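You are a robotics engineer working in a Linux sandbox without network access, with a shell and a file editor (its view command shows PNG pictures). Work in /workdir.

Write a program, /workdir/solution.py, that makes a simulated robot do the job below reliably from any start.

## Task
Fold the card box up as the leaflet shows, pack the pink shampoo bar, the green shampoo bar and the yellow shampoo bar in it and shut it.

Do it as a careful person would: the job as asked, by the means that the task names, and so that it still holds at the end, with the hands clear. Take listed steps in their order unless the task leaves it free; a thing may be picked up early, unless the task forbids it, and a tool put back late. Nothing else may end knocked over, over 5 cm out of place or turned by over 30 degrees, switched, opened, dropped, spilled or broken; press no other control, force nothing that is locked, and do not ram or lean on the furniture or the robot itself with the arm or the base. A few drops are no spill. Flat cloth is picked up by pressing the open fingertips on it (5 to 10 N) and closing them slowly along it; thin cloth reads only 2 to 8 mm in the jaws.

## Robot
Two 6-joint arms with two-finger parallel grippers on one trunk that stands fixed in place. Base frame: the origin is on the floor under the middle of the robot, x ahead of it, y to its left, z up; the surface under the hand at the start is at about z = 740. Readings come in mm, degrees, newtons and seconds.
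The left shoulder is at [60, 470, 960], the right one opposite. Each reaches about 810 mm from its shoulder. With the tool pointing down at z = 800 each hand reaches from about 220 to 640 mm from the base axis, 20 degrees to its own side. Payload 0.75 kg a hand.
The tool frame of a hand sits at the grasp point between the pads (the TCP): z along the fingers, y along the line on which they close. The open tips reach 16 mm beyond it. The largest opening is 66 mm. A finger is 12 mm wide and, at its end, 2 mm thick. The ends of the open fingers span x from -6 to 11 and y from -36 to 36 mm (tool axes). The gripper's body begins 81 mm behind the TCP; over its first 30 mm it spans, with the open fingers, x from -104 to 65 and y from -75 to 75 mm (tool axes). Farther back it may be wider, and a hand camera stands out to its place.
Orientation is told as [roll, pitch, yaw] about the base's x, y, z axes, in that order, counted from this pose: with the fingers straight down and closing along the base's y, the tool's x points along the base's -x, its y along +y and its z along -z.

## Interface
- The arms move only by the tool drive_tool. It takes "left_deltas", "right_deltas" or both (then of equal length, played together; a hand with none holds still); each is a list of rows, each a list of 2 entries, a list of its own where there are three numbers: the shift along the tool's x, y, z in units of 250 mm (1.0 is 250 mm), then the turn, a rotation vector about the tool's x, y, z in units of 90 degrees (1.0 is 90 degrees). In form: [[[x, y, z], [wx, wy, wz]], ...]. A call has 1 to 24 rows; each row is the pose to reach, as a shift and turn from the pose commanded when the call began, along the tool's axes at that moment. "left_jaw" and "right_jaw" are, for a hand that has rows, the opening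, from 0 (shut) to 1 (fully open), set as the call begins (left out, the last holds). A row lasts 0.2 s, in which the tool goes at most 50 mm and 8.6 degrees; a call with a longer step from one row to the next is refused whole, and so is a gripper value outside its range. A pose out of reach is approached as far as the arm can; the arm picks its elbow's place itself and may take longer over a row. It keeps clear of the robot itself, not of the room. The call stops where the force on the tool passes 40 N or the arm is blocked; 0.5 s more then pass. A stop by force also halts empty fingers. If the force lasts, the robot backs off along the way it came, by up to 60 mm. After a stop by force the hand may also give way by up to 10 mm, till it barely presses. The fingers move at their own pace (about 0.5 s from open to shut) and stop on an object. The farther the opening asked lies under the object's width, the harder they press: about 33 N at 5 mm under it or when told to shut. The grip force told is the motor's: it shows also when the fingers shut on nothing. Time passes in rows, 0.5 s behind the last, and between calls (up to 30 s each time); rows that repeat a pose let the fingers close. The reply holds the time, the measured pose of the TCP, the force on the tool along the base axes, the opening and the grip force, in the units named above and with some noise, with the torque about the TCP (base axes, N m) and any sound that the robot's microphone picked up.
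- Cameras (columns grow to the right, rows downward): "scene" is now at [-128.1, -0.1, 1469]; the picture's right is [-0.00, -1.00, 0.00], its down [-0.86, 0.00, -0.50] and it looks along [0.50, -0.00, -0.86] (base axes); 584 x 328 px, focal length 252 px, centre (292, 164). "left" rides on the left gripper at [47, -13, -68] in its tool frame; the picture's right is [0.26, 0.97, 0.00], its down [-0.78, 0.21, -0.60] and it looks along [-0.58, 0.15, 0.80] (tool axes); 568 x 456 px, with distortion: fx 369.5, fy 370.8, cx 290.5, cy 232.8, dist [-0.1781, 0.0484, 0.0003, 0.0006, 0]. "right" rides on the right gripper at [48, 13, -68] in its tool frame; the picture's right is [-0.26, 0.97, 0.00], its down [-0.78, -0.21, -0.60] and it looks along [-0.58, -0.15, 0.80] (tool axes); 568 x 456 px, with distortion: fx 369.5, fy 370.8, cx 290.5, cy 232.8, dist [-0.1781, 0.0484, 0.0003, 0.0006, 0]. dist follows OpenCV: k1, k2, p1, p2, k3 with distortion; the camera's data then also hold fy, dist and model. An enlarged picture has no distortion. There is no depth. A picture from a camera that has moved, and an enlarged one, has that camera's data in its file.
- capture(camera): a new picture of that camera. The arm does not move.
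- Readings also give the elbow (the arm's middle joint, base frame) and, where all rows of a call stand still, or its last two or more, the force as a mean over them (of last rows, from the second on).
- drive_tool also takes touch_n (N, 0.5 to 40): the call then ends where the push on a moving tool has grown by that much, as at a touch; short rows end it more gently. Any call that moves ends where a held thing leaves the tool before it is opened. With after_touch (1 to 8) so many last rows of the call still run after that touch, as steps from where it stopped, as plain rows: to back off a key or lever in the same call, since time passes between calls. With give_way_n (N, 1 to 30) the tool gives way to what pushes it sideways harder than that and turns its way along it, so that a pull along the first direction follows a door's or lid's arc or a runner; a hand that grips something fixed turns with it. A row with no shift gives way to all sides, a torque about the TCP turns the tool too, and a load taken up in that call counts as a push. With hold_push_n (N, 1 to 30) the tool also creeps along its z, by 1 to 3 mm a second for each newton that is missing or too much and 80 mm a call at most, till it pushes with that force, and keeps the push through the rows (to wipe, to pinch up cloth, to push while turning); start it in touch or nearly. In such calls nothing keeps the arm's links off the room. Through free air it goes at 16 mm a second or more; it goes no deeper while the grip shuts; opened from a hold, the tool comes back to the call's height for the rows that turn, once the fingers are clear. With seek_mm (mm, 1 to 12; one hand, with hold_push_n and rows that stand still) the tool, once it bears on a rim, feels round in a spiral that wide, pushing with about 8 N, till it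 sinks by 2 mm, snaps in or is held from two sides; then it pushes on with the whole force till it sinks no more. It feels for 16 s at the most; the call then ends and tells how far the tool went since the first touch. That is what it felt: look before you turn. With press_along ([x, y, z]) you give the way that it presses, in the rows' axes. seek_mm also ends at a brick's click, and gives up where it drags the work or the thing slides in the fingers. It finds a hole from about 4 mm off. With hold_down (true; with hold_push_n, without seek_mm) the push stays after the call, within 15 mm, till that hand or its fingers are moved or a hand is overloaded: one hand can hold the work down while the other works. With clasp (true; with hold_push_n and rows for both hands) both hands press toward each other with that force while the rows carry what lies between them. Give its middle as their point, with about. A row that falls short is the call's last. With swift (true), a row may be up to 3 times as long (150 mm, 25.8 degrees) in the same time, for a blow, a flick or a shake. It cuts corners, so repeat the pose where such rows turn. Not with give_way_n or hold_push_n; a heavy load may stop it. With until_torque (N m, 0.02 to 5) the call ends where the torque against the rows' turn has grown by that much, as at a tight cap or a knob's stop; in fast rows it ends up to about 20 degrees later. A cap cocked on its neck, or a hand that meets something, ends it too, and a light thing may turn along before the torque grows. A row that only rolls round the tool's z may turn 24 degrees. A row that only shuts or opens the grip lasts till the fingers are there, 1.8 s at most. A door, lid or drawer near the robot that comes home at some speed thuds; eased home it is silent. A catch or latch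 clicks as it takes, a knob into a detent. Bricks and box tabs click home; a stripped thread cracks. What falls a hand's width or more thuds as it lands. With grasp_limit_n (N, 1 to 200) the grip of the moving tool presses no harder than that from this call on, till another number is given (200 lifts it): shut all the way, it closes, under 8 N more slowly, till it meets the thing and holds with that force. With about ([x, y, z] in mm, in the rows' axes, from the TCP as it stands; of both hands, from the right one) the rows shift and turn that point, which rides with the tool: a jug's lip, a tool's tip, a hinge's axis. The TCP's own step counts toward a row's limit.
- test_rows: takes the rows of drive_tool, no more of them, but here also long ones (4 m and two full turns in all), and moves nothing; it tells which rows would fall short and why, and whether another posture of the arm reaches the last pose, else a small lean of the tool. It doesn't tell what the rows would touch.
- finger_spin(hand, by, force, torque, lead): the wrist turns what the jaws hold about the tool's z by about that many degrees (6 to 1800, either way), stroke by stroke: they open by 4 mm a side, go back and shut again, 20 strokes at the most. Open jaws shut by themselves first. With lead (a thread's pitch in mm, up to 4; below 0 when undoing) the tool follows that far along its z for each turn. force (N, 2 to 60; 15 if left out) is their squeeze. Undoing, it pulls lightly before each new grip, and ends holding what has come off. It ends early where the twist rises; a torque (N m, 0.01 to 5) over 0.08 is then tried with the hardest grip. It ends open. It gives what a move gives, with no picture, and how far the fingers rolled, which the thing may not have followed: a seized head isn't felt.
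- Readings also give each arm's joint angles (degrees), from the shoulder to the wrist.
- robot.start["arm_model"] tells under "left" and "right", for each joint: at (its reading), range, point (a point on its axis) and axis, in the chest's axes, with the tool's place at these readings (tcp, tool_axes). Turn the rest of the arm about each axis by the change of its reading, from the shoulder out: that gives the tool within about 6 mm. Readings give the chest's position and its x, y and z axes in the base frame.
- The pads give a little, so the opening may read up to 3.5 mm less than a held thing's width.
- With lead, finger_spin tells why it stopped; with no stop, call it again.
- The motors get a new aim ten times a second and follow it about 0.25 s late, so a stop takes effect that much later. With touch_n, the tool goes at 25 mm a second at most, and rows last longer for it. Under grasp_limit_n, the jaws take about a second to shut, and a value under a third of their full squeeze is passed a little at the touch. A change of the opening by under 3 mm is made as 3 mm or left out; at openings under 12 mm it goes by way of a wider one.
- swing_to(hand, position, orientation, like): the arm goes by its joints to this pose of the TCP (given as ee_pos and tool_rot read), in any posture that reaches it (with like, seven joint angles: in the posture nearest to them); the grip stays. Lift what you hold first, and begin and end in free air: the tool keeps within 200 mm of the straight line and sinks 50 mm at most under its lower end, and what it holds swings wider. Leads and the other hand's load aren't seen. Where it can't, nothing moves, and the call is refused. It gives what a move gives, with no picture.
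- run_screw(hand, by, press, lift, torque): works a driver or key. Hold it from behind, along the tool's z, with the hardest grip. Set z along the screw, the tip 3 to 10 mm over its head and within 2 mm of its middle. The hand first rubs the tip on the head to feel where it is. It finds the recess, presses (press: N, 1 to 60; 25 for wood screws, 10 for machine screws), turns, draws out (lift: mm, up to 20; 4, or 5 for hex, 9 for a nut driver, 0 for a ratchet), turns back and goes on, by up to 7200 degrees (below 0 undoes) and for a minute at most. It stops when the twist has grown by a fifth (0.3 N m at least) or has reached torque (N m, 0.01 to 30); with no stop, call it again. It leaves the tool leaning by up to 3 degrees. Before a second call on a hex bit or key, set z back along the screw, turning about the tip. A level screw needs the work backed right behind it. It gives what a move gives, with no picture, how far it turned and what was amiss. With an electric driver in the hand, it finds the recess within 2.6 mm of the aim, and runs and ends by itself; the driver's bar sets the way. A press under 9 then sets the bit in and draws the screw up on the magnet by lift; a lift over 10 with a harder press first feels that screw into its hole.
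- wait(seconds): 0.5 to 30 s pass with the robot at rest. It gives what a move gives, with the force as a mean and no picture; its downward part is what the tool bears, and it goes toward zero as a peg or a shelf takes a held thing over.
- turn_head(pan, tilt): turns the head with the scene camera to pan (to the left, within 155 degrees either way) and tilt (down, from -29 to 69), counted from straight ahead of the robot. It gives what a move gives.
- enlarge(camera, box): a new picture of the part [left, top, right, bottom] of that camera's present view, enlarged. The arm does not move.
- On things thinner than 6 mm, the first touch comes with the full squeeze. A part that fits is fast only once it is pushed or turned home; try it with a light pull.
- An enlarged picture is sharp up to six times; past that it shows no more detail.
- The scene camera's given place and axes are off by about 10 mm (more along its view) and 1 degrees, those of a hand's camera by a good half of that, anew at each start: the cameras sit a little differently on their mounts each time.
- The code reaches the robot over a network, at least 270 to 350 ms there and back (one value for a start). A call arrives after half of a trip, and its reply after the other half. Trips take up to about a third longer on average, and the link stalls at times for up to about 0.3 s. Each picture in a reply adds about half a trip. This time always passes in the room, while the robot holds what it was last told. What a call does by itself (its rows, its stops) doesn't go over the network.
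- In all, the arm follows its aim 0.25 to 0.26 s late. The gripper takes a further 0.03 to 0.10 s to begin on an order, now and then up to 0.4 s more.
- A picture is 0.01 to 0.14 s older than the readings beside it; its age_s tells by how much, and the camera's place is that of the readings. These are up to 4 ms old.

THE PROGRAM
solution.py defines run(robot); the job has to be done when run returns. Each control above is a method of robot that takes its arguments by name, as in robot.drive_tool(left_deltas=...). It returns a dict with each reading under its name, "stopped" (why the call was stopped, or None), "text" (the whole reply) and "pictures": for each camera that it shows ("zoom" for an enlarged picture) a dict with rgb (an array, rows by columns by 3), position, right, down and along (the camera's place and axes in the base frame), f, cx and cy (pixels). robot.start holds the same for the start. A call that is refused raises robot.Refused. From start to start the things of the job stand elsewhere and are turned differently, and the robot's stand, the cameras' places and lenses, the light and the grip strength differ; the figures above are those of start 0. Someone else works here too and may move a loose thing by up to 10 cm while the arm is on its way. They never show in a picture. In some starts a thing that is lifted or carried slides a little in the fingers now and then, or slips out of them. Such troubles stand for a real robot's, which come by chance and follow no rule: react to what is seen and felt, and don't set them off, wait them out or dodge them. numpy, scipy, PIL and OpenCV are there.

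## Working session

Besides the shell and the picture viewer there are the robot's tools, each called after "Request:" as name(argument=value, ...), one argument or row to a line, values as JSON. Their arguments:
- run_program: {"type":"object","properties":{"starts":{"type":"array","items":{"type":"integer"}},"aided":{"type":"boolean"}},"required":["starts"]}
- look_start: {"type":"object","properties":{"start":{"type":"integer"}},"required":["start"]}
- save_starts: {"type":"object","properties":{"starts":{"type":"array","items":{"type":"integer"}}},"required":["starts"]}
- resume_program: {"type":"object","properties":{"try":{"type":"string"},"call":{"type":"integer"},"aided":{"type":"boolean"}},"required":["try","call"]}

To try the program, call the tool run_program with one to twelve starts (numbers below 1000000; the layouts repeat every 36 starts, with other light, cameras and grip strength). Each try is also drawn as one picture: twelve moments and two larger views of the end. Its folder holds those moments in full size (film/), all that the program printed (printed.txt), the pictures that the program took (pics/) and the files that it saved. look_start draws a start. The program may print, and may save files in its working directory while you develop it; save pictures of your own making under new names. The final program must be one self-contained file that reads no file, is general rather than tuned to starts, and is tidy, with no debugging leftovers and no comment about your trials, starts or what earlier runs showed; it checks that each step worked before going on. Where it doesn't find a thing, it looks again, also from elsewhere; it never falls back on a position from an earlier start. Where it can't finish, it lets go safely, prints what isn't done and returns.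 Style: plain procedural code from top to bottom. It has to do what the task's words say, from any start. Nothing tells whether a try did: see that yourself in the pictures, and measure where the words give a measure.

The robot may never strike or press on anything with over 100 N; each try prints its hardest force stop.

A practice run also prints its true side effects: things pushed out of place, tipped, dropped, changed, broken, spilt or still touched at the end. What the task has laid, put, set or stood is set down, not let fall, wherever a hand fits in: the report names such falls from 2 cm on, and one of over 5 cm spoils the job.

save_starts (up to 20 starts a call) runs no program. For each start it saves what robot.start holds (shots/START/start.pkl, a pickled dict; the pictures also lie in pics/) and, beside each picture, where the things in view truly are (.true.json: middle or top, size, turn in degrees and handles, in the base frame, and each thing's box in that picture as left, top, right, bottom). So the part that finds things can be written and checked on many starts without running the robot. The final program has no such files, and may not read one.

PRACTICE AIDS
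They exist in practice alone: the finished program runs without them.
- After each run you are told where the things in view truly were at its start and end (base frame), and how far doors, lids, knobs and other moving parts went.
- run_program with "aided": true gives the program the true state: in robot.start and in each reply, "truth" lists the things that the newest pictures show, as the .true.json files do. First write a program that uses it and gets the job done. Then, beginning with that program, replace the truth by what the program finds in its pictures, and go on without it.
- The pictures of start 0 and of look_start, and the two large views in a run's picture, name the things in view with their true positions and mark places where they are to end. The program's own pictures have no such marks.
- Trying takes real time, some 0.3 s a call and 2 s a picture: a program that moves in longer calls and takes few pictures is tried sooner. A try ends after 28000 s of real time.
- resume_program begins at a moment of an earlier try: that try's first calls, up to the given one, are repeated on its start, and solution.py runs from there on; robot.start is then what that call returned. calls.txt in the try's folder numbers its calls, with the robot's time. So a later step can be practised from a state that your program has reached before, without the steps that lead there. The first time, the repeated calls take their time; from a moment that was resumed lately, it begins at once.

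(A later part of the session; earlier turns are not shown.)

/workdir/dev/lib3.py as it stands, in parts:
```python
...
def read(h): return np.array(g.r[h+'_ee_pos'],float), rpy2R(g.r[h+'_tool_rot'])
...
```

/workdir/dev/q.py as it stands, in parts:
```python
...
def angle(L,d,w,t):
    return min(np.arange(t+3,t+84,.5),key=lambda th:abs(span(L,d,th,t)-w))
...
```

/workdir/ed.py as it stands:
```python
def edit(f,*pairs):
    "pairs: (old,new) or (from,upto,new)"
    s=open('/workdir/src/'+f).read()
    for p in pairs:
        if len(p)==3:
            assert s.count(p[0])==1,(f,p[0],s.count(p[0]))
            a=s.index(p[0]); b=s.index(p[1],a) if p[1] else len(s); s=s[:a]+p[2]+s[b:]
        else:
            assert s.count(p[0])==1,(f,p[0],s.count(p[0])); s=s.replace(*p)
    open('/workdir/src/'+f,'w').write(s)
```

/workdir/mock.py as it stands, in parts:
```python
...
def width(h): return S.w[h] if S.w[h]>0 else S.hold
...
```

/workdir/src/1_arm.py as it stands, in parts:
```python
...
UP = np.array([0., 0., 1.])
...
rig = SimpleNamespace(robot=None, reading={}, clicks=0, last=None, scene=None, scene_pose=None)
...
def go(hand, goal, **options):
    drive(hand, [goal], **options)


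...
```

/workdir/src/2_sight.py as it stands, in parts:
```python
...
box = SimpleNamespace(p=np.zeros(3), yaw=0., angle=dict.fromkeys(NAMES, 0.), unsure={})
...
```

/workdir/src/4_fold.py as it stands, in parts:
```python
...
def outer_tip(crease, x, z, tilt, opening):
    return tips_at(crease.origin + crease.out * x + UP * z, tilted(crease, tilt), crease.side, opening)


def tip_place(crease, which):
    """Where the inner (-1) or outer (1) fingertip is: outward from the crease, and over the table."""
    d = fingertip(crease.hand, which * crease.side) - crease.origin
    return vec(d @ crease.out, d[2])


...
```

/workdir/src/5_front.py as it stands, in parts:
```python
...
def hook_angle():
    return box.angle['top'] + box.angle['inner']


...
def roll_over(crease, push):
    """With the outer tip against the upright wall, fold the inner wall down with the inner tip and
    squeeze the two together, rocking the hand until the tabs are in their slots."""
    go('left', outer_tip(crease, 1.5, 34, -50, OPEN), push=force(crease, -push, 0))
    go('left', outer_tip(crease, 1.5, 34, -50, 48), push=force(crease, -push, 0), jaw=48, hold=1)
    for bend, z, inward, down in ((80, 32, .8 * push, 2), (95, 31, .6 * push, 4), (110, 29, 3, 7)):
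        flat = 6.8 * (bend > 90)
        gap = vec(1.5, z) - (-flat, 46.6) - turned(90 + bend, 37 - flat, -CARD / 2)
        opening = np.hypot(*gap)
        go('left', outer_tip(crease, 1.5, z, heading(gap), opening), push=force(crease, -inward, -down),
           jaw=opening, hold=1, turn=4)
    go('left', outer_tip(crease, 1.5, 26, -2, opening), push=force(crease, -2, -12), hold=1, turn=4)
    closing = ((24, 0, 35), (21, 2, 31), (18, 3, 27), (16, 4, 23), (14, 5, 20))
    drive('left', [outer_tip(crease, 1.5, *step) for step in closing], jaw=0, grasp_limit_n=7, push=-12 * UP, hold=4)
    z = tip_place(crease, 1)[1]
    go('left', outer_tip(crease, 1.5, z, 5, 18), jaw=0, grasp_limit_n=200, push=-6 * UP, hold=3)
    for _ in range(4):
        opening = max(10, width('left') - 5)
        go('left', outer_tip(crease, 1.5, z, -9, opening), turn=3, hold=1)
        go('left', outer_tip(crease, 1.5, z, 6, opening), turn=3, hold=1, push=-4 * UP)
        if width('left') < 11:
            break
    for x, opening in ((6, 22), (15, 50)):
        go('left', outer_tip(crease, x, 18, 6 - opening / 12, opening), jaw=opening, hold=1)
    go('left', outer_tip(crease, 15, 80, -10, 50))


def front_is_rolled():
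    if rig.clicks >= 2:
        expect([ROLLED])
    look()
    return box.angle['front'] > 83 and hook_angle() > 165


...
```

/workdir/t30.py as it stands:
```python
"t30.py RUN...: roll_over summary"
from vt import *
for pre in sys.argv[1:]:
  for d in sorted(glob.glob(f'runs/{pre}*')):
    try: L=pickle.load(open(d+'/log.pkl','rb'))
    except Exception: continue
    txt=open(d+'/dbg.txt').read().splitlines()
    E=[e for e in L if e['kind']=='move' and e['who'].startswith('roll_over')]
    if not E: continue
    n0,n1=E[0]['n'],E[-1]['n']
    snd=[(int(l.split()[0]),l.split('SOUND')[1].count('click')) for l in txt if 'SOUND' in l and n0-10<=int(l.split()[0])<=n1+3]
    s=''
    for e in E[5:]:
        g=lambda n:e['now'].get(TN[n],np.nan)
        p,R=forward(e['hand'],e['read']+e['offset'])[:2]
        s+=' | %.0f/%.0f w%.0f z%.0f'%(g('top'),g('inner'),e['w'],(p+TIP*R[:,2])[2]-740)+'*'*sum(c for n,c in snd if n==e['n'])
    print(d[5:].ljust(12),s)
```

```bash
cd /workdir; export OMP_NUM_THREADS=1 OPENBLAS_NUM_THREADS=1; python3 t30.py 06 07 08 > /tmp/roll.txt; wc -l /tmp/roll.txt; echo "no double click:"; grep -v '\*\*' /tmp/roll.txt | cut -c1-300; echo "other counts"; grep -E '\*.*\|.*\*|\*\*\*' /tmp/roll.txt | cut -c1-300; grep -h SOUND runs/08*/dbg.txt | sed 's/.*SOUND//' | sort | uniq -c | sort -rn | head; cat src/4_fold.py
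```

```text
0 /tmp/roll.txt
no double click:
other counts
     59  heard: click, click
      1  heard: thud, thud, thud, thud


# ---------------------------------------------------------------- working at a crease

def crease_at(hand, u, v, outward, facing=None):
    """A hand's way of working at a crease.  Its fingers close across the crease; the outer one is on
    the side of the panel that folds.  facing, if given, is the way that the tool's x should point."""
    crease = SimpleNamespace(hand=hand, origin=on_box(u, v, 0), out=along_box(*outward), side=1)
    x = tilted(crease, 0)[:, 0]
    wanted = along_box(*facing) if facing else SHOULDER[hand] - crease.origin
    if x @ wanted < 0:
        crease.side = -1
    return crease


def tilted(crease, tilt):
    """The tool's axes, tilted so that the fingers point outward."""
    return axes(crease.out * sin(tilt) - UP * cos(tilt), crease.side * crease.out)


def inner_tip(crease, x, z, tilt, opening):
    """The pose with the inner fingertip at x outward from the crease and z over the table."""
    return tips_at(crease.origin + crease.out * x + UP * z, tilted(crease, tilt), -crease.side, opening)


def outer_tip(crease, x, z, tilt, opening):
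    return tips_at(crease.origin + crease.out * x + UP * z, tilted(crease, tilt), crease.side, opening)


def tip_place(crease, which):
    """Where the inner (-1) or outer (1) fingertip is: outward from the crease, and over the table."""
    d = fingertip(crease.hand, which * crease.side) - crease.origin
    return vec(d @ crease.out, d[2])


def force(crease, outward, up):
    return crease.out * outward + UP * up


def turned(angle, x, z=0):
    """A point (x outward, z up) of a panel after the panel has turned about its crease."""
    return vec(x * cos(angle) - z * sin(angle), x * sin(angle) + z * cos(angle))


HINGE = vec(0, CARD / 2)


# ---------------------------------------------------------------- moving the box over the table

job = SimpleNamespace(near=0., far=0., obstacles=np.zeros((0, 3)), board_home=None, first_side=0, slots={})
WHOLE, BUILT = (-145, 145, -172, 290, 0), (-104, 104, -80, 290, 0)


def intrusion(p, yaw, room):
    """How deep the board, the bars or the far end of the free table reach into the room that a step
    needs: rectangles (u, u, v, v, height under which things do no harm)."""
    depth = max(0, corners(p, yaw)[:, 0].max() - job.far)
    u, v, z = ((job.obstacles - p) @ rot(UP * yaw)).T
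    for u0, u1, v0, v1, height in room:
        depth += np.min([u - u0, u1 - u, v - v0, v1 - v], axis=0)[z > height].max(initial=0)
    return depth


def carried(goal, p, yaw):
    """A pose at the box, were the box moved to another place."""
    R = rot(UP * (yaw - box.yaw))
    return p + R @ (goal[0] - box.p), R @ goal[1]


def choose_place(wish, poses, room, yaws):
    """The place nearest to a wish where the hands reach these poses and there is room, and its cost."""
    def cost(place):
        p, yaw = place
        stays = 25 * (p is box.p)
        return np.linalg.norm(p[:2] - wish) + 3 * abs(wrap(yaw - 180)) + 20 * intrusion(p, yaw, room) - stays

    def works(place):
        moved = [(hand, *carried(goal, *place)) for hand, goal in poses]
        tips = [p + R @ (0, side * OPEN / 2, TIP) for _, p, R in moved for side in (1, -1)]
        return (all(tip[0] > job.near or tip[2] > TABLE + 15 for tip in tips)
                and all(comfortable(*goal) for goal in moved))

    nearest = max(290, 10 * int(job.near / 10) + 50)
    places = [(vec(x, y, TABLE), yaw) for x in range(nearest, 490, 10) for y in range(-330, 0, 10) for yaw in yaws]
    costs = sorted((cost(place), k) for k, place in enumerate(places + [(box.p, box.yaw)]))
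    for value, k in costs:
        place = places[k] if k < len(places) else (box.p, box.yaw)
        if works(place):
            return value, place
    return np.inf, None


def lean_on(hand, point, toward, lean, push, facing=None):
    """Hold the card down with the shut fingers, which point down and along the box direction toward."""
    crease = crease_at(hand, *point, toward, facing)
    travel(hand, inner_tip(crease, 0, 75, lean, 0), jaw=0, grasp_limit_n=200)
    go(hand, inner_tip(crease, 0, 11, lean, 0))
    press(hand, inner_tip(crease, 0, CARD, lean, 0), push)


def drag(hand, start, by):
    """Slide a thing over the table under a light press at a point of its top."""
    def tip(at):
        outward = (at - SHOULDER[hand]) * (1, 1, 0)
        lean = np.clip(np.linalg.norm(outward) / 6 - 75, 0, 26 if hand == 'right' else 42)
        return tips_at(at, axes(unit(outward) * sin(lean) - UP * cos(lean), np.cross(UP, outward)))

    travel(hand, tip(start + 72 * UP), jaw=0, grasp_limit_n=200)
    go(hand, tip(start + 8 * UP))
    press(hand, tip(start), 7)
    drive(hand, [tip(at) for at in np.linspace(start, start + 1.05 * by, 6)[1:]], push=5 * unit(by) - 7 * UP,
          step=15, hold=1)
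    rise(hand, 90)


def shove(hand, start, by, down):
    """Push a thing along with both open fingertips, which lead the hand."""
    fingers = unit(by) * sin(28) - UP * cos(28)
    R = max((axes(fingers, side * np.cross(UP, by)) for side in (1, -1)),
            key=lambda R: min(leeway(hand, *tips_at(at, R)) for at in (start, start + by)))
    travel(hand, tips_at(start + 75 * UP, R), jaw=OPEN, grasp_limit_n=200)
    go(hand, tips_at(start + 8 * UP, R))
    press(hand, tips_at(start, R), down)
    go(hand, tips_at(start + by, R), push=4 * unit(by) - down * UP, step=8, hold=1)
    go(hand, tips_at(start + by - 12 * unit(by) + 8 * UP, R))
    rise(hand, 80)
    park(hand)


def side_pinch(s, v, facing, radius=28):
    angle = box.angle['side', s]
    return inner_tip(crease_at('right', 96.5 * s, v, (s, 0), (0, facing)), *HINGE + turned(angle, radius), angle - 90, 0)


def carry(p, yaw):
    """Take a raised side by its faces and slide the box to a place.  A half turn goes in two parts,
    with the lid passing on the robot's side."""
    turn = wrap(yaw - box.yaw - 80) + 80
    if turn > 110:
        carry((box.p + p) / 2, box.yaw + turn / 2)
        look()
        return carry(p, yaw)
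    ways = []
    for swerve, s, facing, v in itertools.product((0, 25), (1, -1), (1, -1), (30, -20)):
        hold, places = side_pinch(s, v, facing), []
        for share in np.linspace(0, 1, 11)[1:]:
            at, toward = box.p + (p - box.p) * share, box.yaw + turn * share
            over = max(0, corners(at, toward)[:, 0].max() - job.far - 10)
            places.append((at + vec(swerve * sin(180 * share) - over * (share < 1), 0, 0), toward))
        path = [carried((hold[0] + 2 * UP, hold[1]), *place) for place in places]
        if box.angle['side', s] > 60 and all(comfortable('right', *goal) for goal in [hold] + path):
            rolls = [inverse('right', *goal)[5] for goal in [hold] + path]
            if np.abs(rolls).max() < 170 and np.abs(np.diff(rolls)).max() < 90:
                ways.append((np.abs(rolls).mean() - v + 10 * swerve, side_pinch(s, v, facing, 85), hold, path))
    if not ways:
        raise Trouble('there is no way to move the box')
    _, hover, hold, path = min(ways, key=lambda way: way[0])
    travel('right', hover, jaw=36, grasp_limit_n=200)
    go('right', hold)
    grip('right', 0, 4)
    if not 1 < width('right') < 6:
        raise Trouble('the side was missed')
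    drive('right', path + [carried(hold, p, yaw)], step=20, turn=5, hold=1)
    box.p, box.yaw = p, yaw
    grip('right', 30, 2)
    rise('right', 70)


def bring(wish, poses, room):
    """Put the box where the next step can be done, unless it is there already."""
    handle = max((-1, 1), key=lambda s: box.angle['side', s] > 60)
    _, place = choose_place(wish, poses + [('right', side_pinch(handle, 30, 1))], room, range(160, 211, 10))
    if not place:
        raise Trouble('there is no place for the next step')
    if place[0] is not box.p:
        carry(*place)
        look()
        if np.linalg.norm(box.p - place[0]) > 20 or abs(wrap(box.yaw - place[1])) > 8:
            raise Trouble('the box did not come along')


# ---------------------------------------------------------------- folding a panel up with one hand
#
# The inner fingertip holds the card down beside the crease.  The outer pad is shut against the
# panel's edge, and the hand tilts about the inner tip, which lifts the edge by friction.  The card
# springs part of the way back, so it takes a few strokes; the last one shuts the fingers on the
# upright panel and bends it far enough over to stay square.

def depth_on_pad(length, inset, angle, tilt):
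    return length * sin(angle - tilt) - inset * sin(tilt) - CARD / 2 * cos(tilt)


def span(length, inset, angle, tilt):
    """The opening between an inner tip inset from the crease and the edge of a panel at this angle."""
    return (turned(angle - tilt, length, -CARD / 2)[0] + inset * cos(tilt) - CARD / 2 * sin(tilt)
            - .105 * max(0, depth_on_pad(length, inset, angle, tilt)))


def feel_level(crease, inset):
    """Stand the inner tip on the card and the outer one on the table.  Returns height and tilt."""
    hand, push = crease.hand, force(crease, 0, -19)
    go(hand, inner_tip(crease, -inset, 9, 2, OPEN))
    press(hand, inner_tip(crease, -inset, CARD, 2, OPEN), 19)
    card = tip_place(crease, -1)[1]
    go(hand, outer_tip(crease, OPEN - inset, card - 2.5, -4.5, OPEN), push=push, hold=1, turn=2.5)
    table = tip_place(crease, 1)[1]
    tilt = level = np.degrees((table - card) / OPEN) + .35
    for _ in range(3):
        go(hand, inner_tip(crease, -inset, card, tilt, OPEN), push=push, hold=1, turn=1.5)
        inner, outer = tip_place(crease, -1)[1], tip_place(crease, 1)[1]
        if -.1 < outer - table < .9 and inner - card < .3:
            break
        tilt += level - np.degrees((outer - inner) / OPEN)
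    return card, tilt


def stroke(crease, length, angle, top, curl):
    """One stroke on a panel that stands at this angle."""
    hand = crease.hand
    if angle < 6:
        inset = 56 - length
        travel(hand, inner_tip(crease, -inset, 70, 2, OPEN), jaw=OPEN, grasp_limit_n=200)
        z, level = feel_level(crease, inset)
        angle, top = 0, min(top, 29)
    else:
        inset, level = min(31, 62 - turned(angle, length, -CARD / 2)[0]), 1
        opening = min(OPEN, span(length, inset, angle, level) + 8)
        travel(hand, inner_tip(crease, -inset, 70, level, OPEN), jaw=OPEN, grasp_limit_n=200)
        go(hand, inner_tip(crease, -inset, 9, level, OPEN))
        if opening < OPEN:
            go(hand, inner_tip(crease, -inset, 9, level, opening), jaw=opening, hold=1)
        press(hand, inner_tip(crease, -inset, CARD, level, opening), 19)
        z = tip_place(crease, -1)[1]
    go(hand, inner_tip(crease, -inset, z, level, span(length, inset, angle, level)), jaw=0, grasp_limit_n=9,
       push=force(crease, -1.5, -19), hold=6, still=True)
    inset = width(hand) - span(length, 0, angle, level)
    crease.origin = crease.origin + crease.out * (tip_place(crease, -1)[0] + inset)
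    depth = max(1, depth_on_pad(length, inset, angle, level))

    def lifted(tilt):
        return np.degrees(np.arcsin(min(1, (depth + inset * sin(tilt) + CARD / 2 * cos(tilt)) / length)))

    def opening_at(tilt):
        return span(length, inset, tilt + min(62, lifted(tilt)), tilt) - tilt / 20

    drive(hand, [inner_tip(crease, -inset, z, tilt, opening_at(tilt)) for tilt in np.linspace(level, top, 15)[1:]],
          jaw=opening_at(top) - 7, push=force(crease, -3, -19), hold=1)
    opening = width(hand)
    if curl and angle > 35 and (lifted(top) > 55 or opening < opening_at(top) - 6):
        while opening > curl + 1 and width(hand) < opening + 4:
            opening = max(curl, opening - 6)
            go(hand, inner_tip(crease, -inset, z, top, opening + 1), jaw=opening - 2, grasp_limit_n=22,
               push=force(crease, -5, -17), hold=1, still=True)
    call('wait', seconds=3)
    first = min(OPEN, width(hand) + 4)
    for opening in np.linspace(first, OPEN, int((OPEN - first + 11.5) / 12) + 1):
        go(hand, inner_tip(crease, -inset, z, top, opening), jaw=opening, push=force(crease, 0, -9), still=True)
    drive(hand, [inner_tip(crease, -inset, 30, top, OPEN), inner_tip(crease, 8 - inset, 70, 0, OPEN)])


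def stroke_poses(u, v, outward, length, top):
    """The poses of a stroke that ask most of the right arm."""
    crease = crease_at('right', u, v, outward)
    return ([('right', inner_tip(crease, length - 54, CARD, -5, OPEN))]
            + [('right', inner_tip(crease, -31, CARD, top - less, 30)) for less in (0, 8, 16)])


def look_at_crease(u, v, outward):
    R = tilted(crease_at('right', u, v, outward), 0)
    look(*[((u + outward[0] * x, v + outward[1] * x, 15), rot(UP * turn) @ R) for x, turn in ((10, 0), (30, 20))])


def fold_up(name, u, v, outward, length, target, top, curl):
    """Stroke a panel until it stands at the target angle, or nearly so after several full strokes."""
    full = 0
    for _ in range(10):
        angle = box.angle[name]
        if angle >= target - 1.5 * full:
            return
        full += angle > target - 10
        expect(sweep(name, max(-2, angle - 16), min(108, angle + 70)))
        for ear in hanging_on([name]) - {name}:
            if angle > 30:
                expect(sweep(ear, -14, 0))
        stroke(crease_at('right', u, v, outward), length, angle, top, curl)
        look_at_crease(u, v, outward)
    raise Trouble(f'the panel stays at {box.angle[name]:.0f} degrees')


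def side_poses(s):
    return stroke_poses(96.5 * s, 0, (s, 0), 45, 42)


def raise_side(s):
    fold_up(('side', s), 96.5 * s, 0, (s, 0), 45, 86.5, 42, 5)


def raise_first_side():
    """Slide the blank to where one of its sides can be raised, and raise that."""
    look()
    plans = []
    for s in (1, -1):
        cost, place = choose_place((340, -200), side_poses(s), [WHOLE], [box.yaw])
        plans.append((cost + 50 * (along_box(s, 0)[0] < 0) - 3 * box.angle['side', s], s, place))
    _, job.first_side, place = min(plans, key=lambda plan: plan[0])
    if not place:
        raise Trouble('there is no place to begin')
    if place[0] is not box.p:
        drag('right', on_box(0, 20, CARD), place[0] - box.p)
        box.p = place[0]
        look()
    raise_side(job.first_side)


def raise_other_side():
    """With the first side as a handle, turn the blank square for the other."""
    look()
    bring((375, -215), side_poses(-job.first_side), [WHOLE])
    raise_side(-job.first_side)


# ---------------------------------------------------------------- the four ears

EARS = [('back ear', -1), ('front ear', -1), ('back ear', 1), ('front ear', 1)]
EAR_GOAL = {'back ear': 90, 'front ear': 88.5}


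def ear_pose(ear, angle, height, flip):
    """The pose that pinches an ear by its faces, from above, when it stands at this angle."""
    s, end = ear[1], 1 if ear[0] == 'back ear' else -1
    up = along_box(s * cos(89), 0, sin(89))
    out = along_box(0, end) * cos(angle) + along_box(-s * sin(89), 0, cos(89)) * sin(angle)
    return tips_at(on_box(96.5 * s, 68.2 * end, CARD / 2) + up * height + out * 38, axes(-up, np.cross(-up, flip * out)))


def turn_ear(ear, farthest):
    """Pinch an ear, turn it well past square, and let it go where it is to stand."""
    def room(flip):
        poses = [ear_pose(ear, angle, 37, flip) for angle in np.linspace(-10, 168, 16)]
        least = min(leeway('right', *goal) for goal in poses)
        smooth = least > 0 and np.abs(np.diff([inverse('right', *goal) for goal in poses], axis=0)).max() < 40
        return min(12, least) + flip / 10 if smooth else -99

    flip, start, goal = max((1, -1), key=room), box.angle[ear], EAR_GOAL[ear[0]]
    expect(sweep(ear, start - 16, 104))
    travel('right', ear_pose(ear, start, 78, flip), jaw=44, grasp_limit_n=200)
    go('right', ear_pose(ear, start, 37, flip))
    grip('right', 0, 4)
    if width('right') > 1:
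        for a, b, rest in ((start, farthest, 15), (farthest, goal, 0)):
            arc = np.linspace(a, b, int(abs(b - a) / 7) + 2)[1:]
            drive('right', [ear_pose(ear, angle, 37, flip) for angle in arc], turn=8, hold=rest)
        box.angle[ear] = goal
        expect(sweep(ear, 56, 104))
    grip('right', 20, 2)
    rise('right', 50)


def fold_ears():
    """The left hand holds the blank down while the right one turns the ears in."""
    look()
    holder = inner_tip(crease_at('left', -10, -155, (0, 1)), 0, CARD, 32, 0)
    poses = [('right', ear_pose(ear, angle, 37, 1)) for ear in EARS for angle in (0, 80, 160)]
    bring((372, -215), poses + [('left', holder)], [WHOLE, (-45, 25, -205, -150, 12)])
    lean_on('left', (-10, -155), (0, 1), 32, 14, (1, 0))
    farthest = {ear: 161 if ear[0] == 'back ear' else 156 for ear in EARS}
    for _ in range(4):
        amiss = [ear for ear in EARS if abs(box.angle[ear] - EAR_GOAL[ear[0]]) > 3.5]
        if not amiss:
            rise('left', 80)
            park('left')
            return
        for ear in amiss:
            short = EAR_GOAL[ear[0]] - box.angle[ear]
            if 0 < short < 20:
                farthest[ear] = min(170, farthest[ear] + 1.7 * short)
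            turn_ear(ear, farthest[ear] if short > 0 else 70 + 2 * short)
        look()
    raise Trouble('the ears do not stand square')Traceback (most recent call last):
  File "/workdir/t30.py", line 7, in <module>
    txt=open(d+'/dbg.txt').read().splitlines()
        ~~~~^^^^^^^^^^^^^^
FileNotFoundError: [Errno 2] No such file or directory: 'runs/060_start8/dbg.txt'
```

```bash
cd /workdir; export OMP_NUM_THREADS=1 OPENBLAS_NUM_THREADS=1; python3 t30.py 07 08 > /tmp/roll.txt 2>/tmp/err; wc -l /tmp/roll.txt; tail -1 /tmp/err; echo "no double click:"; grep -v '\*\*' /tmp/roll.txt | cut -c1-300; echo "other counts"; grep -E '\*.*\|.*\*|\*\*\*' /tmp/roll.txt | cut -c1-300; cat src/6_pack.py src/7_run.py
```

```text
0 /tmp/roll.txt
FileNotFoundError: [Errno 2] No such file or directory: 'runs/070_start8/dbg.txt'
no double click:
other counts


# ---------------------------------------------------------------- the shampoo bars

COLOURS = ('pink', 'green', 'yellow')
HUES = {'pink': (.4, -.3), 'green': (-.31, .17), 'yellow': (.04, .57),
        'board': (-.17, -.12), 'label': (-.06, -.15), 'table': (0, 0), 'card': (.09, .1)}
BAR = np.array([(x, y, z) for x, y in [(25, 23), (23, 25), (-23, 25), (-25, 23), (-25, -23), (-23, -25),
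                                      (23, -25), (25, -23)] for z in (1, 19)], float)
BOARD = np.array(list(itertools.product(np.linspace(-55, 55, 17), np.linspace(-140, 140, 41), [0])))
SLOTS = (53, 1, -50)
HOLD = 6.
HULL = np.array(list(itertools.product(np.linspace(-104, 100, 7), np.linspace(-75, 75, 5), (-68, -111))))


def hue_mask(picture, *names):
    """Where one of these is the nearest hue.  Card in deep shade is nearly yellow, but darker and redder."""
    hue, light = picture['hue'], picture['layers'][..., 0]
    light = light - np.percentile(light, 80)
    distances = {name: np.linalg.norm(hue - usual, axis=2) for name, usual in HUES.items()}
    distances['yellow'][hue @ (-1.2, 1) + .3 * light < .2] = np.inf
    nearest = np.argmin(list(distances.values()), axis=0)
    return np.uint8(np.isin(nearest, [list(HUES).index(name) for name in names]) & (light > -1.5))


def on_level(picture, camera, pixels, z):
    """The points at height z that these pixels show."""
    rays = rays_of(picture, pixels) @ camera[1].T
    return camera[0] + rays * (z - camera[0][2]) / np.minimum(rays[..., 2:], -.01)


def in_box_axes(p):
    return (p - box.p) @ rot(UP * box.yaw)


def in_box(p):
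    return np.all(np.abs(in_box_axes(p)[:2]) < (92, 68))


def floor_under(p):
    board = np.linalg.norm(job.obstacles[:, :2] - p[:2], axis=1) < 10
    return TABLE + (CARD if in_box(p) else 8 * board.any())


def find_bar(picture, camera, colour, foot=None):
    """The foot and turn of a bar, from a block fitted to the outline of its colour; or None.
    foot is the height of a bar that does not lie on anything."""
    speck = int(max(1, 1.2 * picture['f'] / (camera[0][2] - (foot or TABLE)))) * 2 + 1
    mask = cv2.morphologyEx(hue_mask(picture, colour), cv2.MORPH_OPEN, np.ones((speck, speck)))
    pixels = np.argwhere(mask)[:, ::-1].astype(float)
    if len(pixels) < 60:
        return None
    points = on_level(picture, camera, pixels, (foot or TABLE) + 22)
    cells = np.int32((points[:, :2] + (0, 800)) / 4).clip(0, 399)
    plan = np.zeros((400, 400), np.uint8)
    plan[cells[:, 0], cells[:, 1]] = 1
    count, groups = cv2.connectedComponents(cv2.dilate(plan, np.ones((7, 7))))
    ways = np.array([(cos(a), sin(a)) for a in range(0, 360, 10)]).T
    bars = []
    for k in range(1, count):
        own = groups[cells[:, 0], cells[:, 1]] == k
        size, middle = np.ptp(points[own, :2], axis=0), points[own].mean(0)
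        if size.min() < 25 or size.max() > 115 or not 150 < middle[0] < 760:
            continue
        z, extent = foot or floor_under(middle), (pixels[own] @ ways).max(0) + .5
        scale = np.linalg.norm(middle - camera[0]) / picture['f']
        unhidden = BAR[:, 2] > (11 if in_box(middle) and not foot else 0)

        def misfit(x):
            block = project(picture, camera, (x[0], x[1], z) + BAR @ rot(UP * x[2]).T) @ ways - extent
            return scale * (block.max(0).clip(max=0) + block[unhidden].max(0).clip(min=0) / 2)

        for yaw in (0, 30, 60):
            fit = least_squares(misfit, (*middle[:2], yaw), loss='soft_l1', diff_step=1e-4)
            bars.append(SimpleNamespace(p=vec(*fit.x[:2], z), yaw=fit.x[2], error=np.abs(fit.fun).mean()))
    return min((bar for bar in bars if bar.error < 4), key=lambda bar: bar.error, default=None)


def table_picture():
    return scene_picture(np.array([(440, -200, TABLE), (440, 330, TABLE)]), 230)


def find_board(picture, near):
    """The middle of the board's top and the direction of its length, to the left, by sliding its
    outline over a view from above."""
    grid = np.dstack(np.meshgrid(*[np.arange(-320, 321, 4)] * 2, [0])).reshape(161, 161, 3)
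    points = grid + (*near[:2], TABLE + 8)
    mask = hue_mask(picture, 'board', 'label', *COLOURS) & (picture['layers'][..., 2] > 0)
    plan, fits = np.float32(sample(mask, project(picture, rig.scene_pose, points))[..., 0]), []
    for yaw in range(-90, 90, 2):
        outside = (np.abs(grid[38:-38, 38:-38] @ rot(UP * yaw))[..., :2] - (55, 140)).max(2)
        pattern = np.float32(((outside < 0) * 2 - (outside < 20)) / (outside < 0).sum())
        score = cv2.matchTemplate(plan, pattern, cv2.TM_CCORR)
        fits.append((score.max(), yaw, points[42:-42, 42:-42].reshape(-1, 3)[score.argmax()]))
    score, yaw, middle = max(fits, key=lambda fit: fit[0])
    if score < .4:
        raise Trouble('the board is not in sight')
    job.obstacles = middle + BOARD @ rot(UP * yaw).T
    return middle, rot(UP * yaw)[:, 1]


def survey():
    """Note where the bars and their board lie.  Returns the board's place."""
    picture = table_picture()
    bars = [find_bar(picture, rig.scene_pose, colour) for colour in COLOURS]
    bars = [bar for bar in bars if bar] or [locate_bar(COLOURS[0])]
    board = find_board(picture, np.mean([bar.p for bar in bars], axis=0))
    job.obstacles = np.vstack([job.obstacles] + [bar.p + BAR[1::2] @ rot(UP * bar.yaw).T + 8 * UP for bar in bars])
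    return board


def make_room():
    """Push the board aside if it lies where the box must stand to be reached by both hands."""
    for _ in range(3):
        middle, way = survey()
        lack = 28 - job.obstacles[job.obstacles[:, 0] < 450, 1].min(initial=28)
        if lack < 36:
            return
        if job.board_home is None:
            job.board_home = middle
        shove('right', middle - 155 * way - 8 * UP, (15 + lack) * way, 3)
    raise Trouble('the board is in the way')


def return_board():
    """If the board was pushed aside, move the shut box on and slide the board back."""
    if job.board_home is None:
        return
    for _ in range(4):
        middle, _ = find_board(table_picture(), job.board_home)
        by = job.board_home - middle
        if np.linalg.norm(by) < 18:
            return
        lack = corners(box.p, box.yaw)[:, 1].max() - job.obstacles[:, 1].min() - by[1]
        if lack > -5:
            shove('left', on_box(0, -90, 24), along_box(0, lack + 32), 0)
            box.p = box.p + along_box(0, lack + 15)
            if not is_shut():
                raise Trouble('the box is not seen shut at its new place')
        drag('left', middle + 80 * unit(by), .95 * by)
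        park('left')
    raise Trouble('the board is not back in its place')


def grasp_axes(toward, lean):
    """The tool's axes, leaning about the line on which it closes, with the camera on the low side."""
    return axes(toward * sin(lean) - UP * cos(lean), np.cross(UP, toward))


def lean_in_box(u):
    """How far the hand may lean in the box, with the near side and the other bars under it."""
    return 20 if u > 30 else 32


def bar_pose(u, lean, height=0):
    """The pose that holds a bar over its place."""
    allowed = min(lean, lean_in_box(u))
    height += 25 * sin(lean - allowed)
    return tips_at(on_box(u, 0, CARD + HOLD + height), grasp_axes(along_box(-1, 0), allowed))


def off_the_table(p, R):
    """How deep the hand would reach into the room beyond the board, where a low shelf stands."""
    x, y, z = (p + HULL @ R.T).T
    end = max(310, job.obstacles[:, 1].max() + 15)
    return np.min([x - 510, y - end, TABLE + 125 - z], axis=0).max(initial=0)


def plan_grasp(bar, u):
    """The least lean at which the left hand reaches both a bar and its place, and the grasp."""
    ways = []
    for lean, k in itertools.product(range(0, 45, 4), range(4)):
        toward = rot(UP * (bar.yaw + 90 * k)) @ (1, 0, 0)
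        grasp = tips_at(bar.p + HOLD * UP, grasp_axes(toward, lean))
        poses = grasp, (grasp[0] - 70 * grasp[1][:, 2], grasp[1]), bar_pose(u - 8, lean), bar_pose(u - 8, lean, 60)
        room = min(4, *(leeway('left', *goal) for goal in poses))
        merit = 20 * room - lean + 10 * toward @ unit(bar.p - SHOULDER['left']) - 5 * off_the_table(*grasp)
        if not in_box(bar.p) or toward @ along_box(-1, 0) > .7 and lean <= lean_in_box(in_box_axes(bar.p)[0]):
            ways.append((merit, lean, grasp))
    return max(ways, key=lambda way: way[0])[1:]


def locate_bar(colour):
    """Find a bar from the head, or else from the left hand."""
    for hand in HANDS:
        park(hand)
    bar = find_bar(table_picture(), rig.scene_pose, colour)
    for target in (box.p, vec(300, 120, TABLE), vec(480, 150, TABLE), vec(380, 350, TABLE)):
        if not bar:
            R = rot(UP * heading(target - SHOULDER['left'])) @ DOWN
            bar = find_bar(*glance('left', target, R, 300), colour)
    if not bar:
        raise Trouble(f'the {colour} bar is not in sight')
    return bar


def bar_in_fingers(view, colour, foot):
    """Where a bar with its foot at this height is, seen from the left fingertips."""
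    bar = find_bar(*view, colour, foot)
    return bar and (bar.p - fingertip('left')) * (1, 1, 0)


def colour_in_fingers(view, colour):
    """Which pixels of the left hand's picture show this colour close to its fingertips."""
    mask, tips = hue_mask(view[0], colour) > 0, fingertip('left')
    points = on_level(*view, np.dstack(np.indices(mask.shape)[::-1]), tips[2] + 12)
    return mask & (np.linalg.norm(points - tips, axis=2) < 42)


def holds_bar():
    return 42 < width('left') < 55


def check_hold(colour, before):
    """Look whether a bar still lies in the fingers as it did before.  Returns that view."""
    view = look_now('left')
    if not holds_bar() or colour_in_fingers(view, colour)[before].sum() < .65 * before.sum():
        raise Trouble('it has slipped')
    return view


def take_bar(colour, grasp):
    """Grip a bar by its sides, unless it is no longer where it was."""
    p, R = grasp
    travel('left', (p - 70 * R[:, 2], R), jaw=OPEN, grasp_limit_n=15)
    go('left', grasp, step=20, hold=1)
    offset = bar_in_fingers(look_now('left'), colour, floor_under(fingertip('left')))
    if offset is None or np.linalg.norm(offset) > 9:
        return False
    grip('left', 0, 6)
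    return holds_bar()


def place_bar(colour, u, lean):
    """Carry a held bar low over the table and lift it over the wall.  It goes down clear of its
    neighbour, then up to that and onto the base."""
    (p, R), tips, seen = arms['left'].aim, fingertip('left'), colour_in_fingers(look_now('left'), colour)
    held_at, clear = tips[2] - floor_under(tips), u - 9 * (u < 30)
    over, R_over = bar_pose(clear, lean, 60)
    go('left', (p + 32 * R[:, 2] / R[2, 2], R))
    if not in_box(p):
        before = over + along_box(0, -120)
        if holds_bar() and (p - before) @ along_box(0, -1) > 0:
            travel('left', (vec(*before[:2], p[2] + 32), R_over))
        rise('left', over[2] - pose('left')[0][2])
        check_hold(colour, seen)
        travel('left', (over, R_over))
    go('left', bar_pose(clear, lean, 30), hold=1)
    offset = bar_in_fingers(check_hold(colour, seen), colour, fingertip('left')[2] - held_at)
    shift = 0 if offset is None else np.clip(offset @ along_box(1, 0), -14, 14)
    steps = [bar_pose(at - shift, lean, height)[0] for at, height in ((clear, 30), (clear, 7), (u, 7), (u, 0))]
    drive('left', [(step, R_over) for step in steps], push=-UP, step=10, hold=1)


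def put_back(grasp):
    """Return a bar to where it was taken, high enough for one that hangs askew."""
    rise('left', TABLE + 95 - fingertip('left')[2])
    travel('left', within_reach('left', grasp[0] + 75 * UP, grasp[1]))
    go('left', grasp, step=12, hold=1)


def pack_bar(colour, u):
    """Put a bar in its place, and again until it is seen there."""
    for attempt in range(8):
        bar = locate_bar(colour)
        park('left')
        keep_in_reach()
        if in_box(bar.p):
            bar = find_bar(scene_picture(corners(box.p, box.yaw), 20), rig.scene_pose, colour)
        else:
            p, R = plan_grasp(bar, u)[1]
            bar = find_bar(*look_from('left', p - 100 * R[:, 2], R), colour)
        if not bar:
            continue
        if np.all(np.abs(in_box_axes(bar.p)[:2] - (u, 0)) < (6 + attempt / 2, 20)):
            return
        lean, grasp = plan_grasp(bar, u)
        if leeway('left', *grasp) < 2 and not in_box(bar.p):
            drag('left', bar.p + 22 * UP, 75 * unit((job.obstacles.mean(0) - bar.p) * (1, 1, 0)))
            continue
        if take_bar(colour, grasp):
            try:
                place_bar(colour, u, lean)
            except Trouble as trouble:
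                print(f'Carrying the {colour} bar: {trouble}.')
                if holds_bar():
                    put_back(grasp)
        grip('left', 60)
        rise('left', 90)
    raise Trouble(f'the {colour} bar is not in its place')


def pack_bars():
    """Pack the bars in a row, each the farther from the robot the farther it lay."""
    if not job.slots:
        far = sorted(COLOURS, key=lambda colour: np.linalg.norm(locate_bar(colour).p - SHOULDER['left']))
        job.slots = dict(zip(far, SLOTS))
    for colour, u in job.slots.items():
        pack_bar(colour, u)
    for colour in COLOURS:
        if not in_box(locate_bar(colour).p):
            raise Trouble(f'the {colour} bar is not in the box')


# ---------------------------------------------------------------- shutting the lid

SHUT = dict(back=87.5, lid=94, flap=85)


def lid_angle(crease):
    """The lid's angle, from the place of the fingertip that bears on it."""
    return heading(tip_place(crease, 1) - (0, 46.6)) % 360 - 90


def is_shut():
    """A lid that is not down leaves a bar in sight, or else hides the edge of the far side."""
    box.angle.update(SHUT)
    picture = scene_picture(corners(box.p, box.yaw), 30)
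    places = [search(picture, rig.scene_pose, 30, [box.yaw + turn]) for turn in range(-9, 10, 3)]
    fits = [refine(picture, rig.scene_pose, *place, box.angle, spread((8, 8, 3), creases=1.5))
            for place in places + [(box.p, box.yaw)]]
    bars = [find_bar(picture, rig.scene_pose, colour) for colour in COLOURS]
    far = MARKS.panel == NAMES.index(('side', -1))
    return not any(bars) and any(fit.quality > .75 and far[fit.matched].sum() > .7 * far[fit.shown].sum()
                                 for fit in filter(None, fits))


def bring_lid_over(crease, back, lid):
    """Push back wall and lid up until the flap has come out from between the fingers, and on with
    them shut.  A lid that leans over the box already is pushed low down, to stand the wall up first."""
    if back + lid < 75:
        hover, start = astride_flap(crease, np.clip(back + lid, 30, 38))
        travel('right', hover, jaw=OPEN, grasp_limit_n=200)
        path = [(a, 10, 2, 116) for a in range(30, 91, 12)] + [(90, 20, 2, 116), (90, 30, 2, 108), (90, 40, 2, 92)]
        drive('right', [start] + [behind_lid(crease, *step) for step in path], hold=1)
        drive('right', [behind_lid(crease, 90, 40, 2, 88, opening, -46) for opening in (44, 22, 0)], jaw=0, hold=1)
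    else:
        p, R, _ = behind_lid(crease, back, lid - 10, 0, 35, 0, -46)
        travel('right', (p - 80 * R[:, 2], R), jaw=0, grasp_limit_n=200)
        drive('right', [behind_lid(crease, a, 45, 3, 35, 0, -46) for a in np.linspace(back - 10, 90, 6)], hold=1)
    drive('right', [behind_lid(crease, 90, a, 2, 80, 0, -46) for a in (50, 57, 63)], hold=1)


def shut_lid():
    """The right hand brings the lid over.  The left one holds the front wall and, with its upper
    finger, turns the flap in behind it."""
    if 'lid' in doubted() and is_shut():
        return
    keep_in_reach()
    pin, crease = pin_front(0), lid_crease()
    expect([dict(back=back, lid=lid, flap=68) for back in range(30, 91, 6) for lid in range(0, 85, 6)])
    bring_lid_over(crease, box.angle['back'], box.angle['lid'])
    holding = force(pin, -4, -10)
    drive('left', [outer_tip(pin, 0, 48, -tilt, 9) for tilt in (40, 34, 29)], push=holding)
    for lid, push in ((68, 3), (74, 4), (78, 5)):
        go('right', behind_lid(crease, 90, lid, push, 80, 0, -46))
    for opening, tilt in ((9, 29), (13, 34), (17, 38), (22, 41)):
        if lid_angle(crease) > 77:
            break
        go('left', outer_tip(pin, 0, 48, -tilt, opening), jaw=opening, push=holding, hold=1)
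        go('right', behind_lid(crease, 90, lid_angle(crease) + 7, 5, 80, 0, -46), hold=1)
    go('left', outer_tip(pin, 0, 48, -40, 0), jaw=0, push=-8 * UP)
    unpin_front(pin)
    park('left')
    if lid_angle(crease) > 75:
        drive('right', [behind_lid(crease, 90, 84, 5, 80, 0, -46), behind_lid(crease, 90, 90, 6, 80, 0, -46)], hold=15)
    for by in (10, 30, 80):
        rise('right', by)
    park('right')
    call('wait', seconds=5)
    if not is_shut():
        raise Trouble('the lid does not stay shut')


# ---------------------------------------------------------------- the job

def get_ready():
    for hand in HANDS:
        settle(hand)
        park(hand)
    calibrate()
    x = corners(box.p, box.yaw)[:, 0]
    job.near, job.far = x.min(), max(512, x.max() + 12)


def let_go():
    """Open both hands and draw them back, first the one that moved last while the other still holds."""
    for hand in sorted(HANDS, key=lambda hand: hand != rig.last):
        for _ in range(3):
            try:
                p, R = pose(hand)
                if p[2] < TABLE + 220:
                    go(hand, (p, R), jaw=min(OPEN, width(hand) + 14), hold=2)
                    go(hand, (p - 35 * R[:, 2], R))
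                    go(hand, (p - 35 * R[:, 2] + 50 * UP, R), jaw=OPEN, hold=2)
                settle(hand)
                park(hand)
                break
            except Trouble:
                restart(hand, read_pose(hand))


STEPS = [('find the box', get_ready),
         ('find the bars and make room', make_room),
         ('raise one side', raise_first_side),
         ('raise the other side', raise_other_side),
         ('fold the ears in', fold_ears),
         ('bend the inner wall', bend_hook),
         ('roll the front wall over', roll_front),
         ('fold the far wing', lambda: fold_wing(-1)),
         ('fold the near wing', lambda: fold_wing(1)),
         ('lift the flap', lift_flap),
         ('raise the back wall', raise_back_wall),
         ('pack the bars', pack_bars),
         ('shut the lid', shut_lid),
         ('put the board back', return_board)]


def run(robot):
    warnings.filterwarnings('ignore', 'Gimbal lock')
    rig.robot, rig.reading = robot, dict(robot.start)
    for k, (what, step) in enumerate(STEPS):
        for _ in range(4):
            try:
                step()
                break
            except Trouble as trouble:
                print(f'Trying to {what}: {trouble}.')
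                let_go()
        else:
            print('Not done: ' + ', '.join(what for what, _ in STEPS[k:]) + '.')
            return
    print('The box is folded, packed and shut.')
```

```bash
cd /workdir; export OMP_NUM_THREADS=1 OPENBLAS_NUM_THREADS=1; sed -i "s/    txt=open(d+'\/dbg.txt').read().splitlines()/    try: txt=open(d+'\/dbg.txt').read().splitlines()\n    except Exception: continue/" t30.py; python3 t30.py 07 08 > /tmp/roll.txt 2>/tmp/err; wc -l /tmp/roll.txt; tail -1 /tmp/err; echo "no double click:"; grep -v '\*\*' /tmp/roll.txt | cut -c1-330; echo "other counts"; grep -E '\*.*\|.*\*|\*\*\*' /tmp/roll.txt | cut -c1-300; grep '085_start9' /tmp/roll.txt
```

```text
61 /tmp/roll.txt
no double click:
083_start15   | 120/6 w39 z12 | 60/1 w66 z60 | 59/0 w48 z57 | 64/2 w44 z47 | 64/8 w40 z48 | 66/9 w38 z49
089_start34   | 99/41 w38 z15 | 98/57 w28 z8 | 96/62 w25 z8 | 93/67 w21 z11 | 86/76 w22 z11 | 70/109 w11 z13 | 69/110 w10 z11 | 70/108 w22 z15 | 70/108 w50 z16 | 70/108 w50 z84
other counts
085_start9    | 99/41 w38 z13 | 98/57 w28 z6 | 96/61 w25 z6 | 94/65 w22 z9 | 68/34 w66 z62 | 68/34 w48 z59 | 68/34 w45 z44 | 74/34 w41 z34 | 84/42 w38 z25 | 96/50 w38 z9 | 97/61 w26 z2 | 90/72 w23 z2 | 71/109 w10 z3 | 81/99 w9 z1** | 81/98 w22 z14 | 81/98 w50 z17 | 81/98 w50 z83
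```

```bash
cd /workdir; export OMP_NUM_THREADS=1 OPENBLAS_NUM_THREADS=1; cat > /tmp/e.py <<'EOF'
from ed import edit
edit('5_front.py',
("""    z = tip_place(crease, 1)[1]
    go('left', outer_tip(crease, 1.5, z, 5, 18), jaw=0, grasp_limit_n=200, push=-6 * UP, hold=3)
    for _ in range(4):
        opening = max(10, width('left') - 5)
        go('left', outer_tip(crease, 1.5, z, -9, opening), turn=3, hold=1)
        go('left', outer_tip(crease, 1.5, z, 6, opening), turn=3, hold=1, push=-4 * UP)
        if width('left') < 11:
            break
""","""    for _ in range(3):
        if rig.clicks >= 2:
            break
        z = tip_place(crease, 1)[1]
        go('left', outer_tip(crease, 1.5, z, 5, min(18, width('left'))), jaw=0, grasp_limit_n=200, push=-6 * UP, hold=3)
        for _ in range(4):
            opening = max(10, width('left') - 5)
            go('left', outer_tip(crease, 1.5, z, -9, opening), turn=3, hold=1)
            go('left', outer_tip(crease, 1.5, z, 6, opening), turn=3, hold=1, push=-4 * UP)
            if width('left') < 11:
                break
        if rig.clicks < 2:
            opening = width('left') + 6
            go('left', outer_tip(crease, 3, 3, 5, opening), jaw=opening, push=-6 * UP, hold=2)
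"""),
("    return box.angle['front'] > 83 and hook_angle() > 165","    return rig.clicks >= 2 and box.angle['front'] > 83 and hook_angle() > 165"))
EOF
python3 /tmp/e.py; cat build.py; python3 build.py dev from=089_start34:5 last=6; grep -n "STEP" runs/089_start34/dbg.txt | head -9; sed -n 425,433p runs/089_start34/calls.txt | cut -c1-150
```

```text
import sys,glob,pickle,zlib,base64
# build.py -> final program;  build.py [xN] dev [cheat] [last=K] [tries=N] [from=RUN:K] -> with dev hooks
s=''.join(open(f).read() for f in sorted(glob.glob('src/[0-9]_*.py')))
for f in sys.argv[1:]:
    if f=='cheat': s+='D.cheat=True\n'
    elif f.startswith('from='):
        r,k=f[5:].split(':'); r=glob.glob(f'runs/{r}*')[0]
        e=[e for e in pickle.load(open(r+'/log.pkl','rb')) if e['kind']=='step' and e['k']==int(k)][0]
        s+='D.resume=%r\n'%base64.b64encode(zlib.compress(pickle.dumps(e))); print('resume',r[5:],'call',e['n'])
    elif '=' in f: s+='D.'+f+'\n'
    else: s+=open('src/%s.py'%f).read()
open('solution.py','w').write(s); compile(s,'solution.py','exec'); print(s.count('\n'),'lines')
resume 089_start34 call 429
2099 lines
1:  0    0s ==== STEP 0 find the box
2: 60  121s ==== STEP 0 find the bars and make room
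6: 61  121s ==== STEP 1 raise one side
16:155  362s ==== STEP 2 raise the other side
29:300  697s ==== STEP 3 fold the ears in
38:352  838s ==== STEP 4 bend the inner wall
53:429 1032s ==== STEP 5 roll the front wall over
61:474 1133s ==== STEP 6 fold the far wing
70:536 1283s ==== STEP 7 fold the near wing
425 1023.9 s drive_tool
426 1024.2 s capture
427 1026.5 s drive_tool
428 1026.9 s capture
429 1031.8 s drive_tool
430 1032.2 s enlarge
431 1039.0 s drive_tool
432 1040.3 s drive_tool
433 1042.1 s drive_tool
```

Request:
resume_program(
  try="089_start34",
  call=429,
  aided=true,
)

```text
start 34: the program ran to its end; ended at 1297 s after 112 calls; force stops 0; side effects: none; picture: runs/090_start34/film.png
truly, at the start (base frame, mm): card box middle [406.0, -108.0, 741.0], turned -159.0 degrees; shampoo bar middle [525.0, 228.0, 759.0], turned 118.0 degrees; card box inside top [407.0, -110.0, 743.0], turned -159.0 degrees; shampoo bar middle [441.0, 194.0, 759.0], turned 104.0 degrees; shampoo bar middle [358.0, 161.0, 759.0], turned 115.0 degrees; card box back wall middle [441.0, -196.0, 741.0], turned to -0.0 degrees (shut 90.0, open 0.0); card box right side middle [295.0, -152.0, 741.0], turned to 0.0 degrees (shut 90.0, open 0.0); card box front wall middle [372.0, -21.0, 741.0], turned to -0.0 degrees (shut 90.0, open 0.0); card box right back ear middle [330.0, -239.0, 741.0], turned to 0.0 degrees (shut 90.0, open 0.0); card box wall top middle [363.0, 3.0, 741.0], turned to -0.0 degrees (shut 90.0, open 0.0); card box left side middle [517.0, -65.0, 741.0], turned to 0.0 degrees (shut 90.0, open 0.0); card box right front ear middle [260.0, -62.0, 741.0], turned to -0.0 degrees (shut 90.0, open 0.0); card box left back ear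 middle [551.0, -152.0, 741.0], turned to 0.0 degrees (shut 90.0, open 0.0); card box lid middle [473.0, -279.0, 741.0], turned to 0.0 degrees (shut 90.0, open 0.0); card box inner wall middle [353.0, 27.0, 741.0], turned to 0.0 degrees (shut 90.0, open 0.0); card box left front ear middle [482.0, 25.0, 741.0], turned to -0.0 degrees (shut 90.0, open 0.0)
truly, at the end (base frame, mm): card box middle [360.0, -124.0, 742.0], turned 178.0 degrees; shampoo bar middle [525.0, 228.0, 759.0], turned 118.0 degrees; card box inside top [360.0, -126.0, 743.0], turned 178.0 degrees; shampoo bar middle [441.0, 194.0, 759.0], turned 104.0 degrees; shampoo bar middle [358.0, 161.0, 759.0], turned 115.0 degrees; card box lid flap middle [353.0, -392.0, 742.0], turned to 0.3 degrees (shut 90.0, open 0.0); card box right lid wing middle [247.0, -308.0, 742.0], turned to 0.5 degrees (shut 90.0, open 0.0); card box lid middle [356.0, -308.0, 741.0], turned to 0.2 degrees (shut 90.0, open 0.0); card box left lid wing middle [446.0, -313.0, 758.0], turned to 95.1 degrees (shut 90.0, open 0.0); card box right back ear middle [287.0, -190.0, 765.0], turned to 90.6 degrees (shut 90.0, open 0.0); card box back wall middle [358.0, -219.0, 742.0], turned to -0.3 degrees (shut 90.0, open 0.0); card box left back ear middle [430.0, -195.0, 765.0], turned to 89.8 degrees (shut 90.0, open 0.0); drying board middle [441.0, 194.0, 744.0], turned 112.0 degrees; card box right side middle [264.0, -122.0, 764.0], turned to 88.8 degrees (shut 90.0, open 0.0)
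truly, parts that move: card box back wall turns from 90 (shut) to 0 (open) degrees: -0 at the start, -0.7 to 1.4 on the way, -0.3 at the end; card box right side turns from 90 (shut) to 0 (open) degrees: 0 at the start, 0 to 149.7 on the way, 88.8 at the end; card box front wall turns from 90 (shut) to 0 (open) degrees: -0 at the start, -1.1 to 90.7 on the way, 89.4 at the end; card box right back ear turns from 90 (shut) to 0 (open) degrees: 0 at the start, -33.5 to 161.2 on the way, 90.6 at the end; card box wall top turns from 90 (shut) to 0 (open) degrees: -0 at the start, -0.2 to 119 on the way, 82.5 at the end; card box left side turns from 90 (shut) to 0 (open) degrees: 0 at the start, 0 to 147.5 on the way, 88.8 at the end; card box right front ear turns from 90 (shut) to 0 (open) degrees: -0 at the start, -32.9 to 155.9 on the way, 89.6 at the end; card box left back ear turns from 90 (shut) to 0 (open) degrees: 0 at the start, -26.3 to 161.4 on the way, 89.8 at the end
The box is folded, packed and shut.
```

```bash
cd /workdir; export OMP_NUM_THREADS=1 OPENBLAS_NUM_THREADS=1; python3 t30.py 090; cat runs/090_start34/dbg.txt | head -30
```

```text
090_start34   | 99/41 w38 z15 | 98/57 w27 z8 | 97/61 w25 z8 | 96/63 w22 z11 | 81/84 w19 z12 | 72/107 w11 z13 | 82/99 w9 z12** | 82/97 w22 z16 | 82/97 w50 z17 | 82/97 w50 z84
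429 1032s ==== STEP 5 roll the front wall over
430 1032s OBS head ok -5 -3 0.7 at 365,-231,181
430 1032s > carry 180 [350. -90. 740.]
439 1055s OBS head ok -2 -2 0.6 at 349,-93,180
444 1069s OBS left ok -4 -3 0.5 at 349,-93,180
444 1069s > stand_front_wall
453 1091s > roll_over 7.7
465 1115s    SOUND heard: click, click
474 1134s OBS head ok -3 -2 0.7 at 351,-96,179 F 90/nan T 82/nan I 97/nan
474 1134s ==== STEP 6 fold the far wing
475 1134s OBS head ok -3 -2 0.7 at 351,-96,179
475 1134s > carry 180 [ 370. -120.  740.]
484 1157s OBS head ok -3 -3 1.4 at 369,-123,179
499 1195s OBS head ok -4 -2 1.0 at 367,-123,179 w- 18/16?
501 1200s OBS right ok -1 -3 1.7 at 367,-123,179 w- 18/16?
503 1202s OBS right ok -1 -3 1.6 at 367,-123,179 w- 18/16?
517 1241s OBS head ok -4 -2 0.7 at 364,-124,179 w- 36/42?
519 1246s OBS right ok -1 -3 1.3 at 364,-124,179 w- 40/42
541 1296s OBS head ok -4 -2 1.4 at 360,-124,178 w- 95/95
541 1296s END F 89 T 82 I 96 B -0 L 0 P 0 s+ 89 w+ 0 f+ 90 b+ 91 s- 89 w- 95 f- 90 b- 90
```

```bash
cd /workdir; export OMP_NUM_THREADS=1 OPENBLAS_NUM_THREADS=1; python3 build.py dev from=089_start34:5 last=5; python3 - <<'EOF'
s=open('solution.py').read()
a="""    for _ in range(3):
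        if rig.clicks >= 2:
            break
        z = tip"""
assert a in s
s=s.replace(a,a.replace('for _ in','for kk in'))
a="outer_tip(crease, 1.5, z, 6, opening), turn=3, hold=1, push=-4 * UP)"
assert a in s
s=s.replace(a,"outer_tip(crease, 1.5, z, 6 if kk or width('left')>13 else -6, opening), turn=3, hold=1, push=-4 * UP)")
open('solution.py','w').write(s)
EOF
```

```text
resume 089_start34 call 429
2099 lines
```

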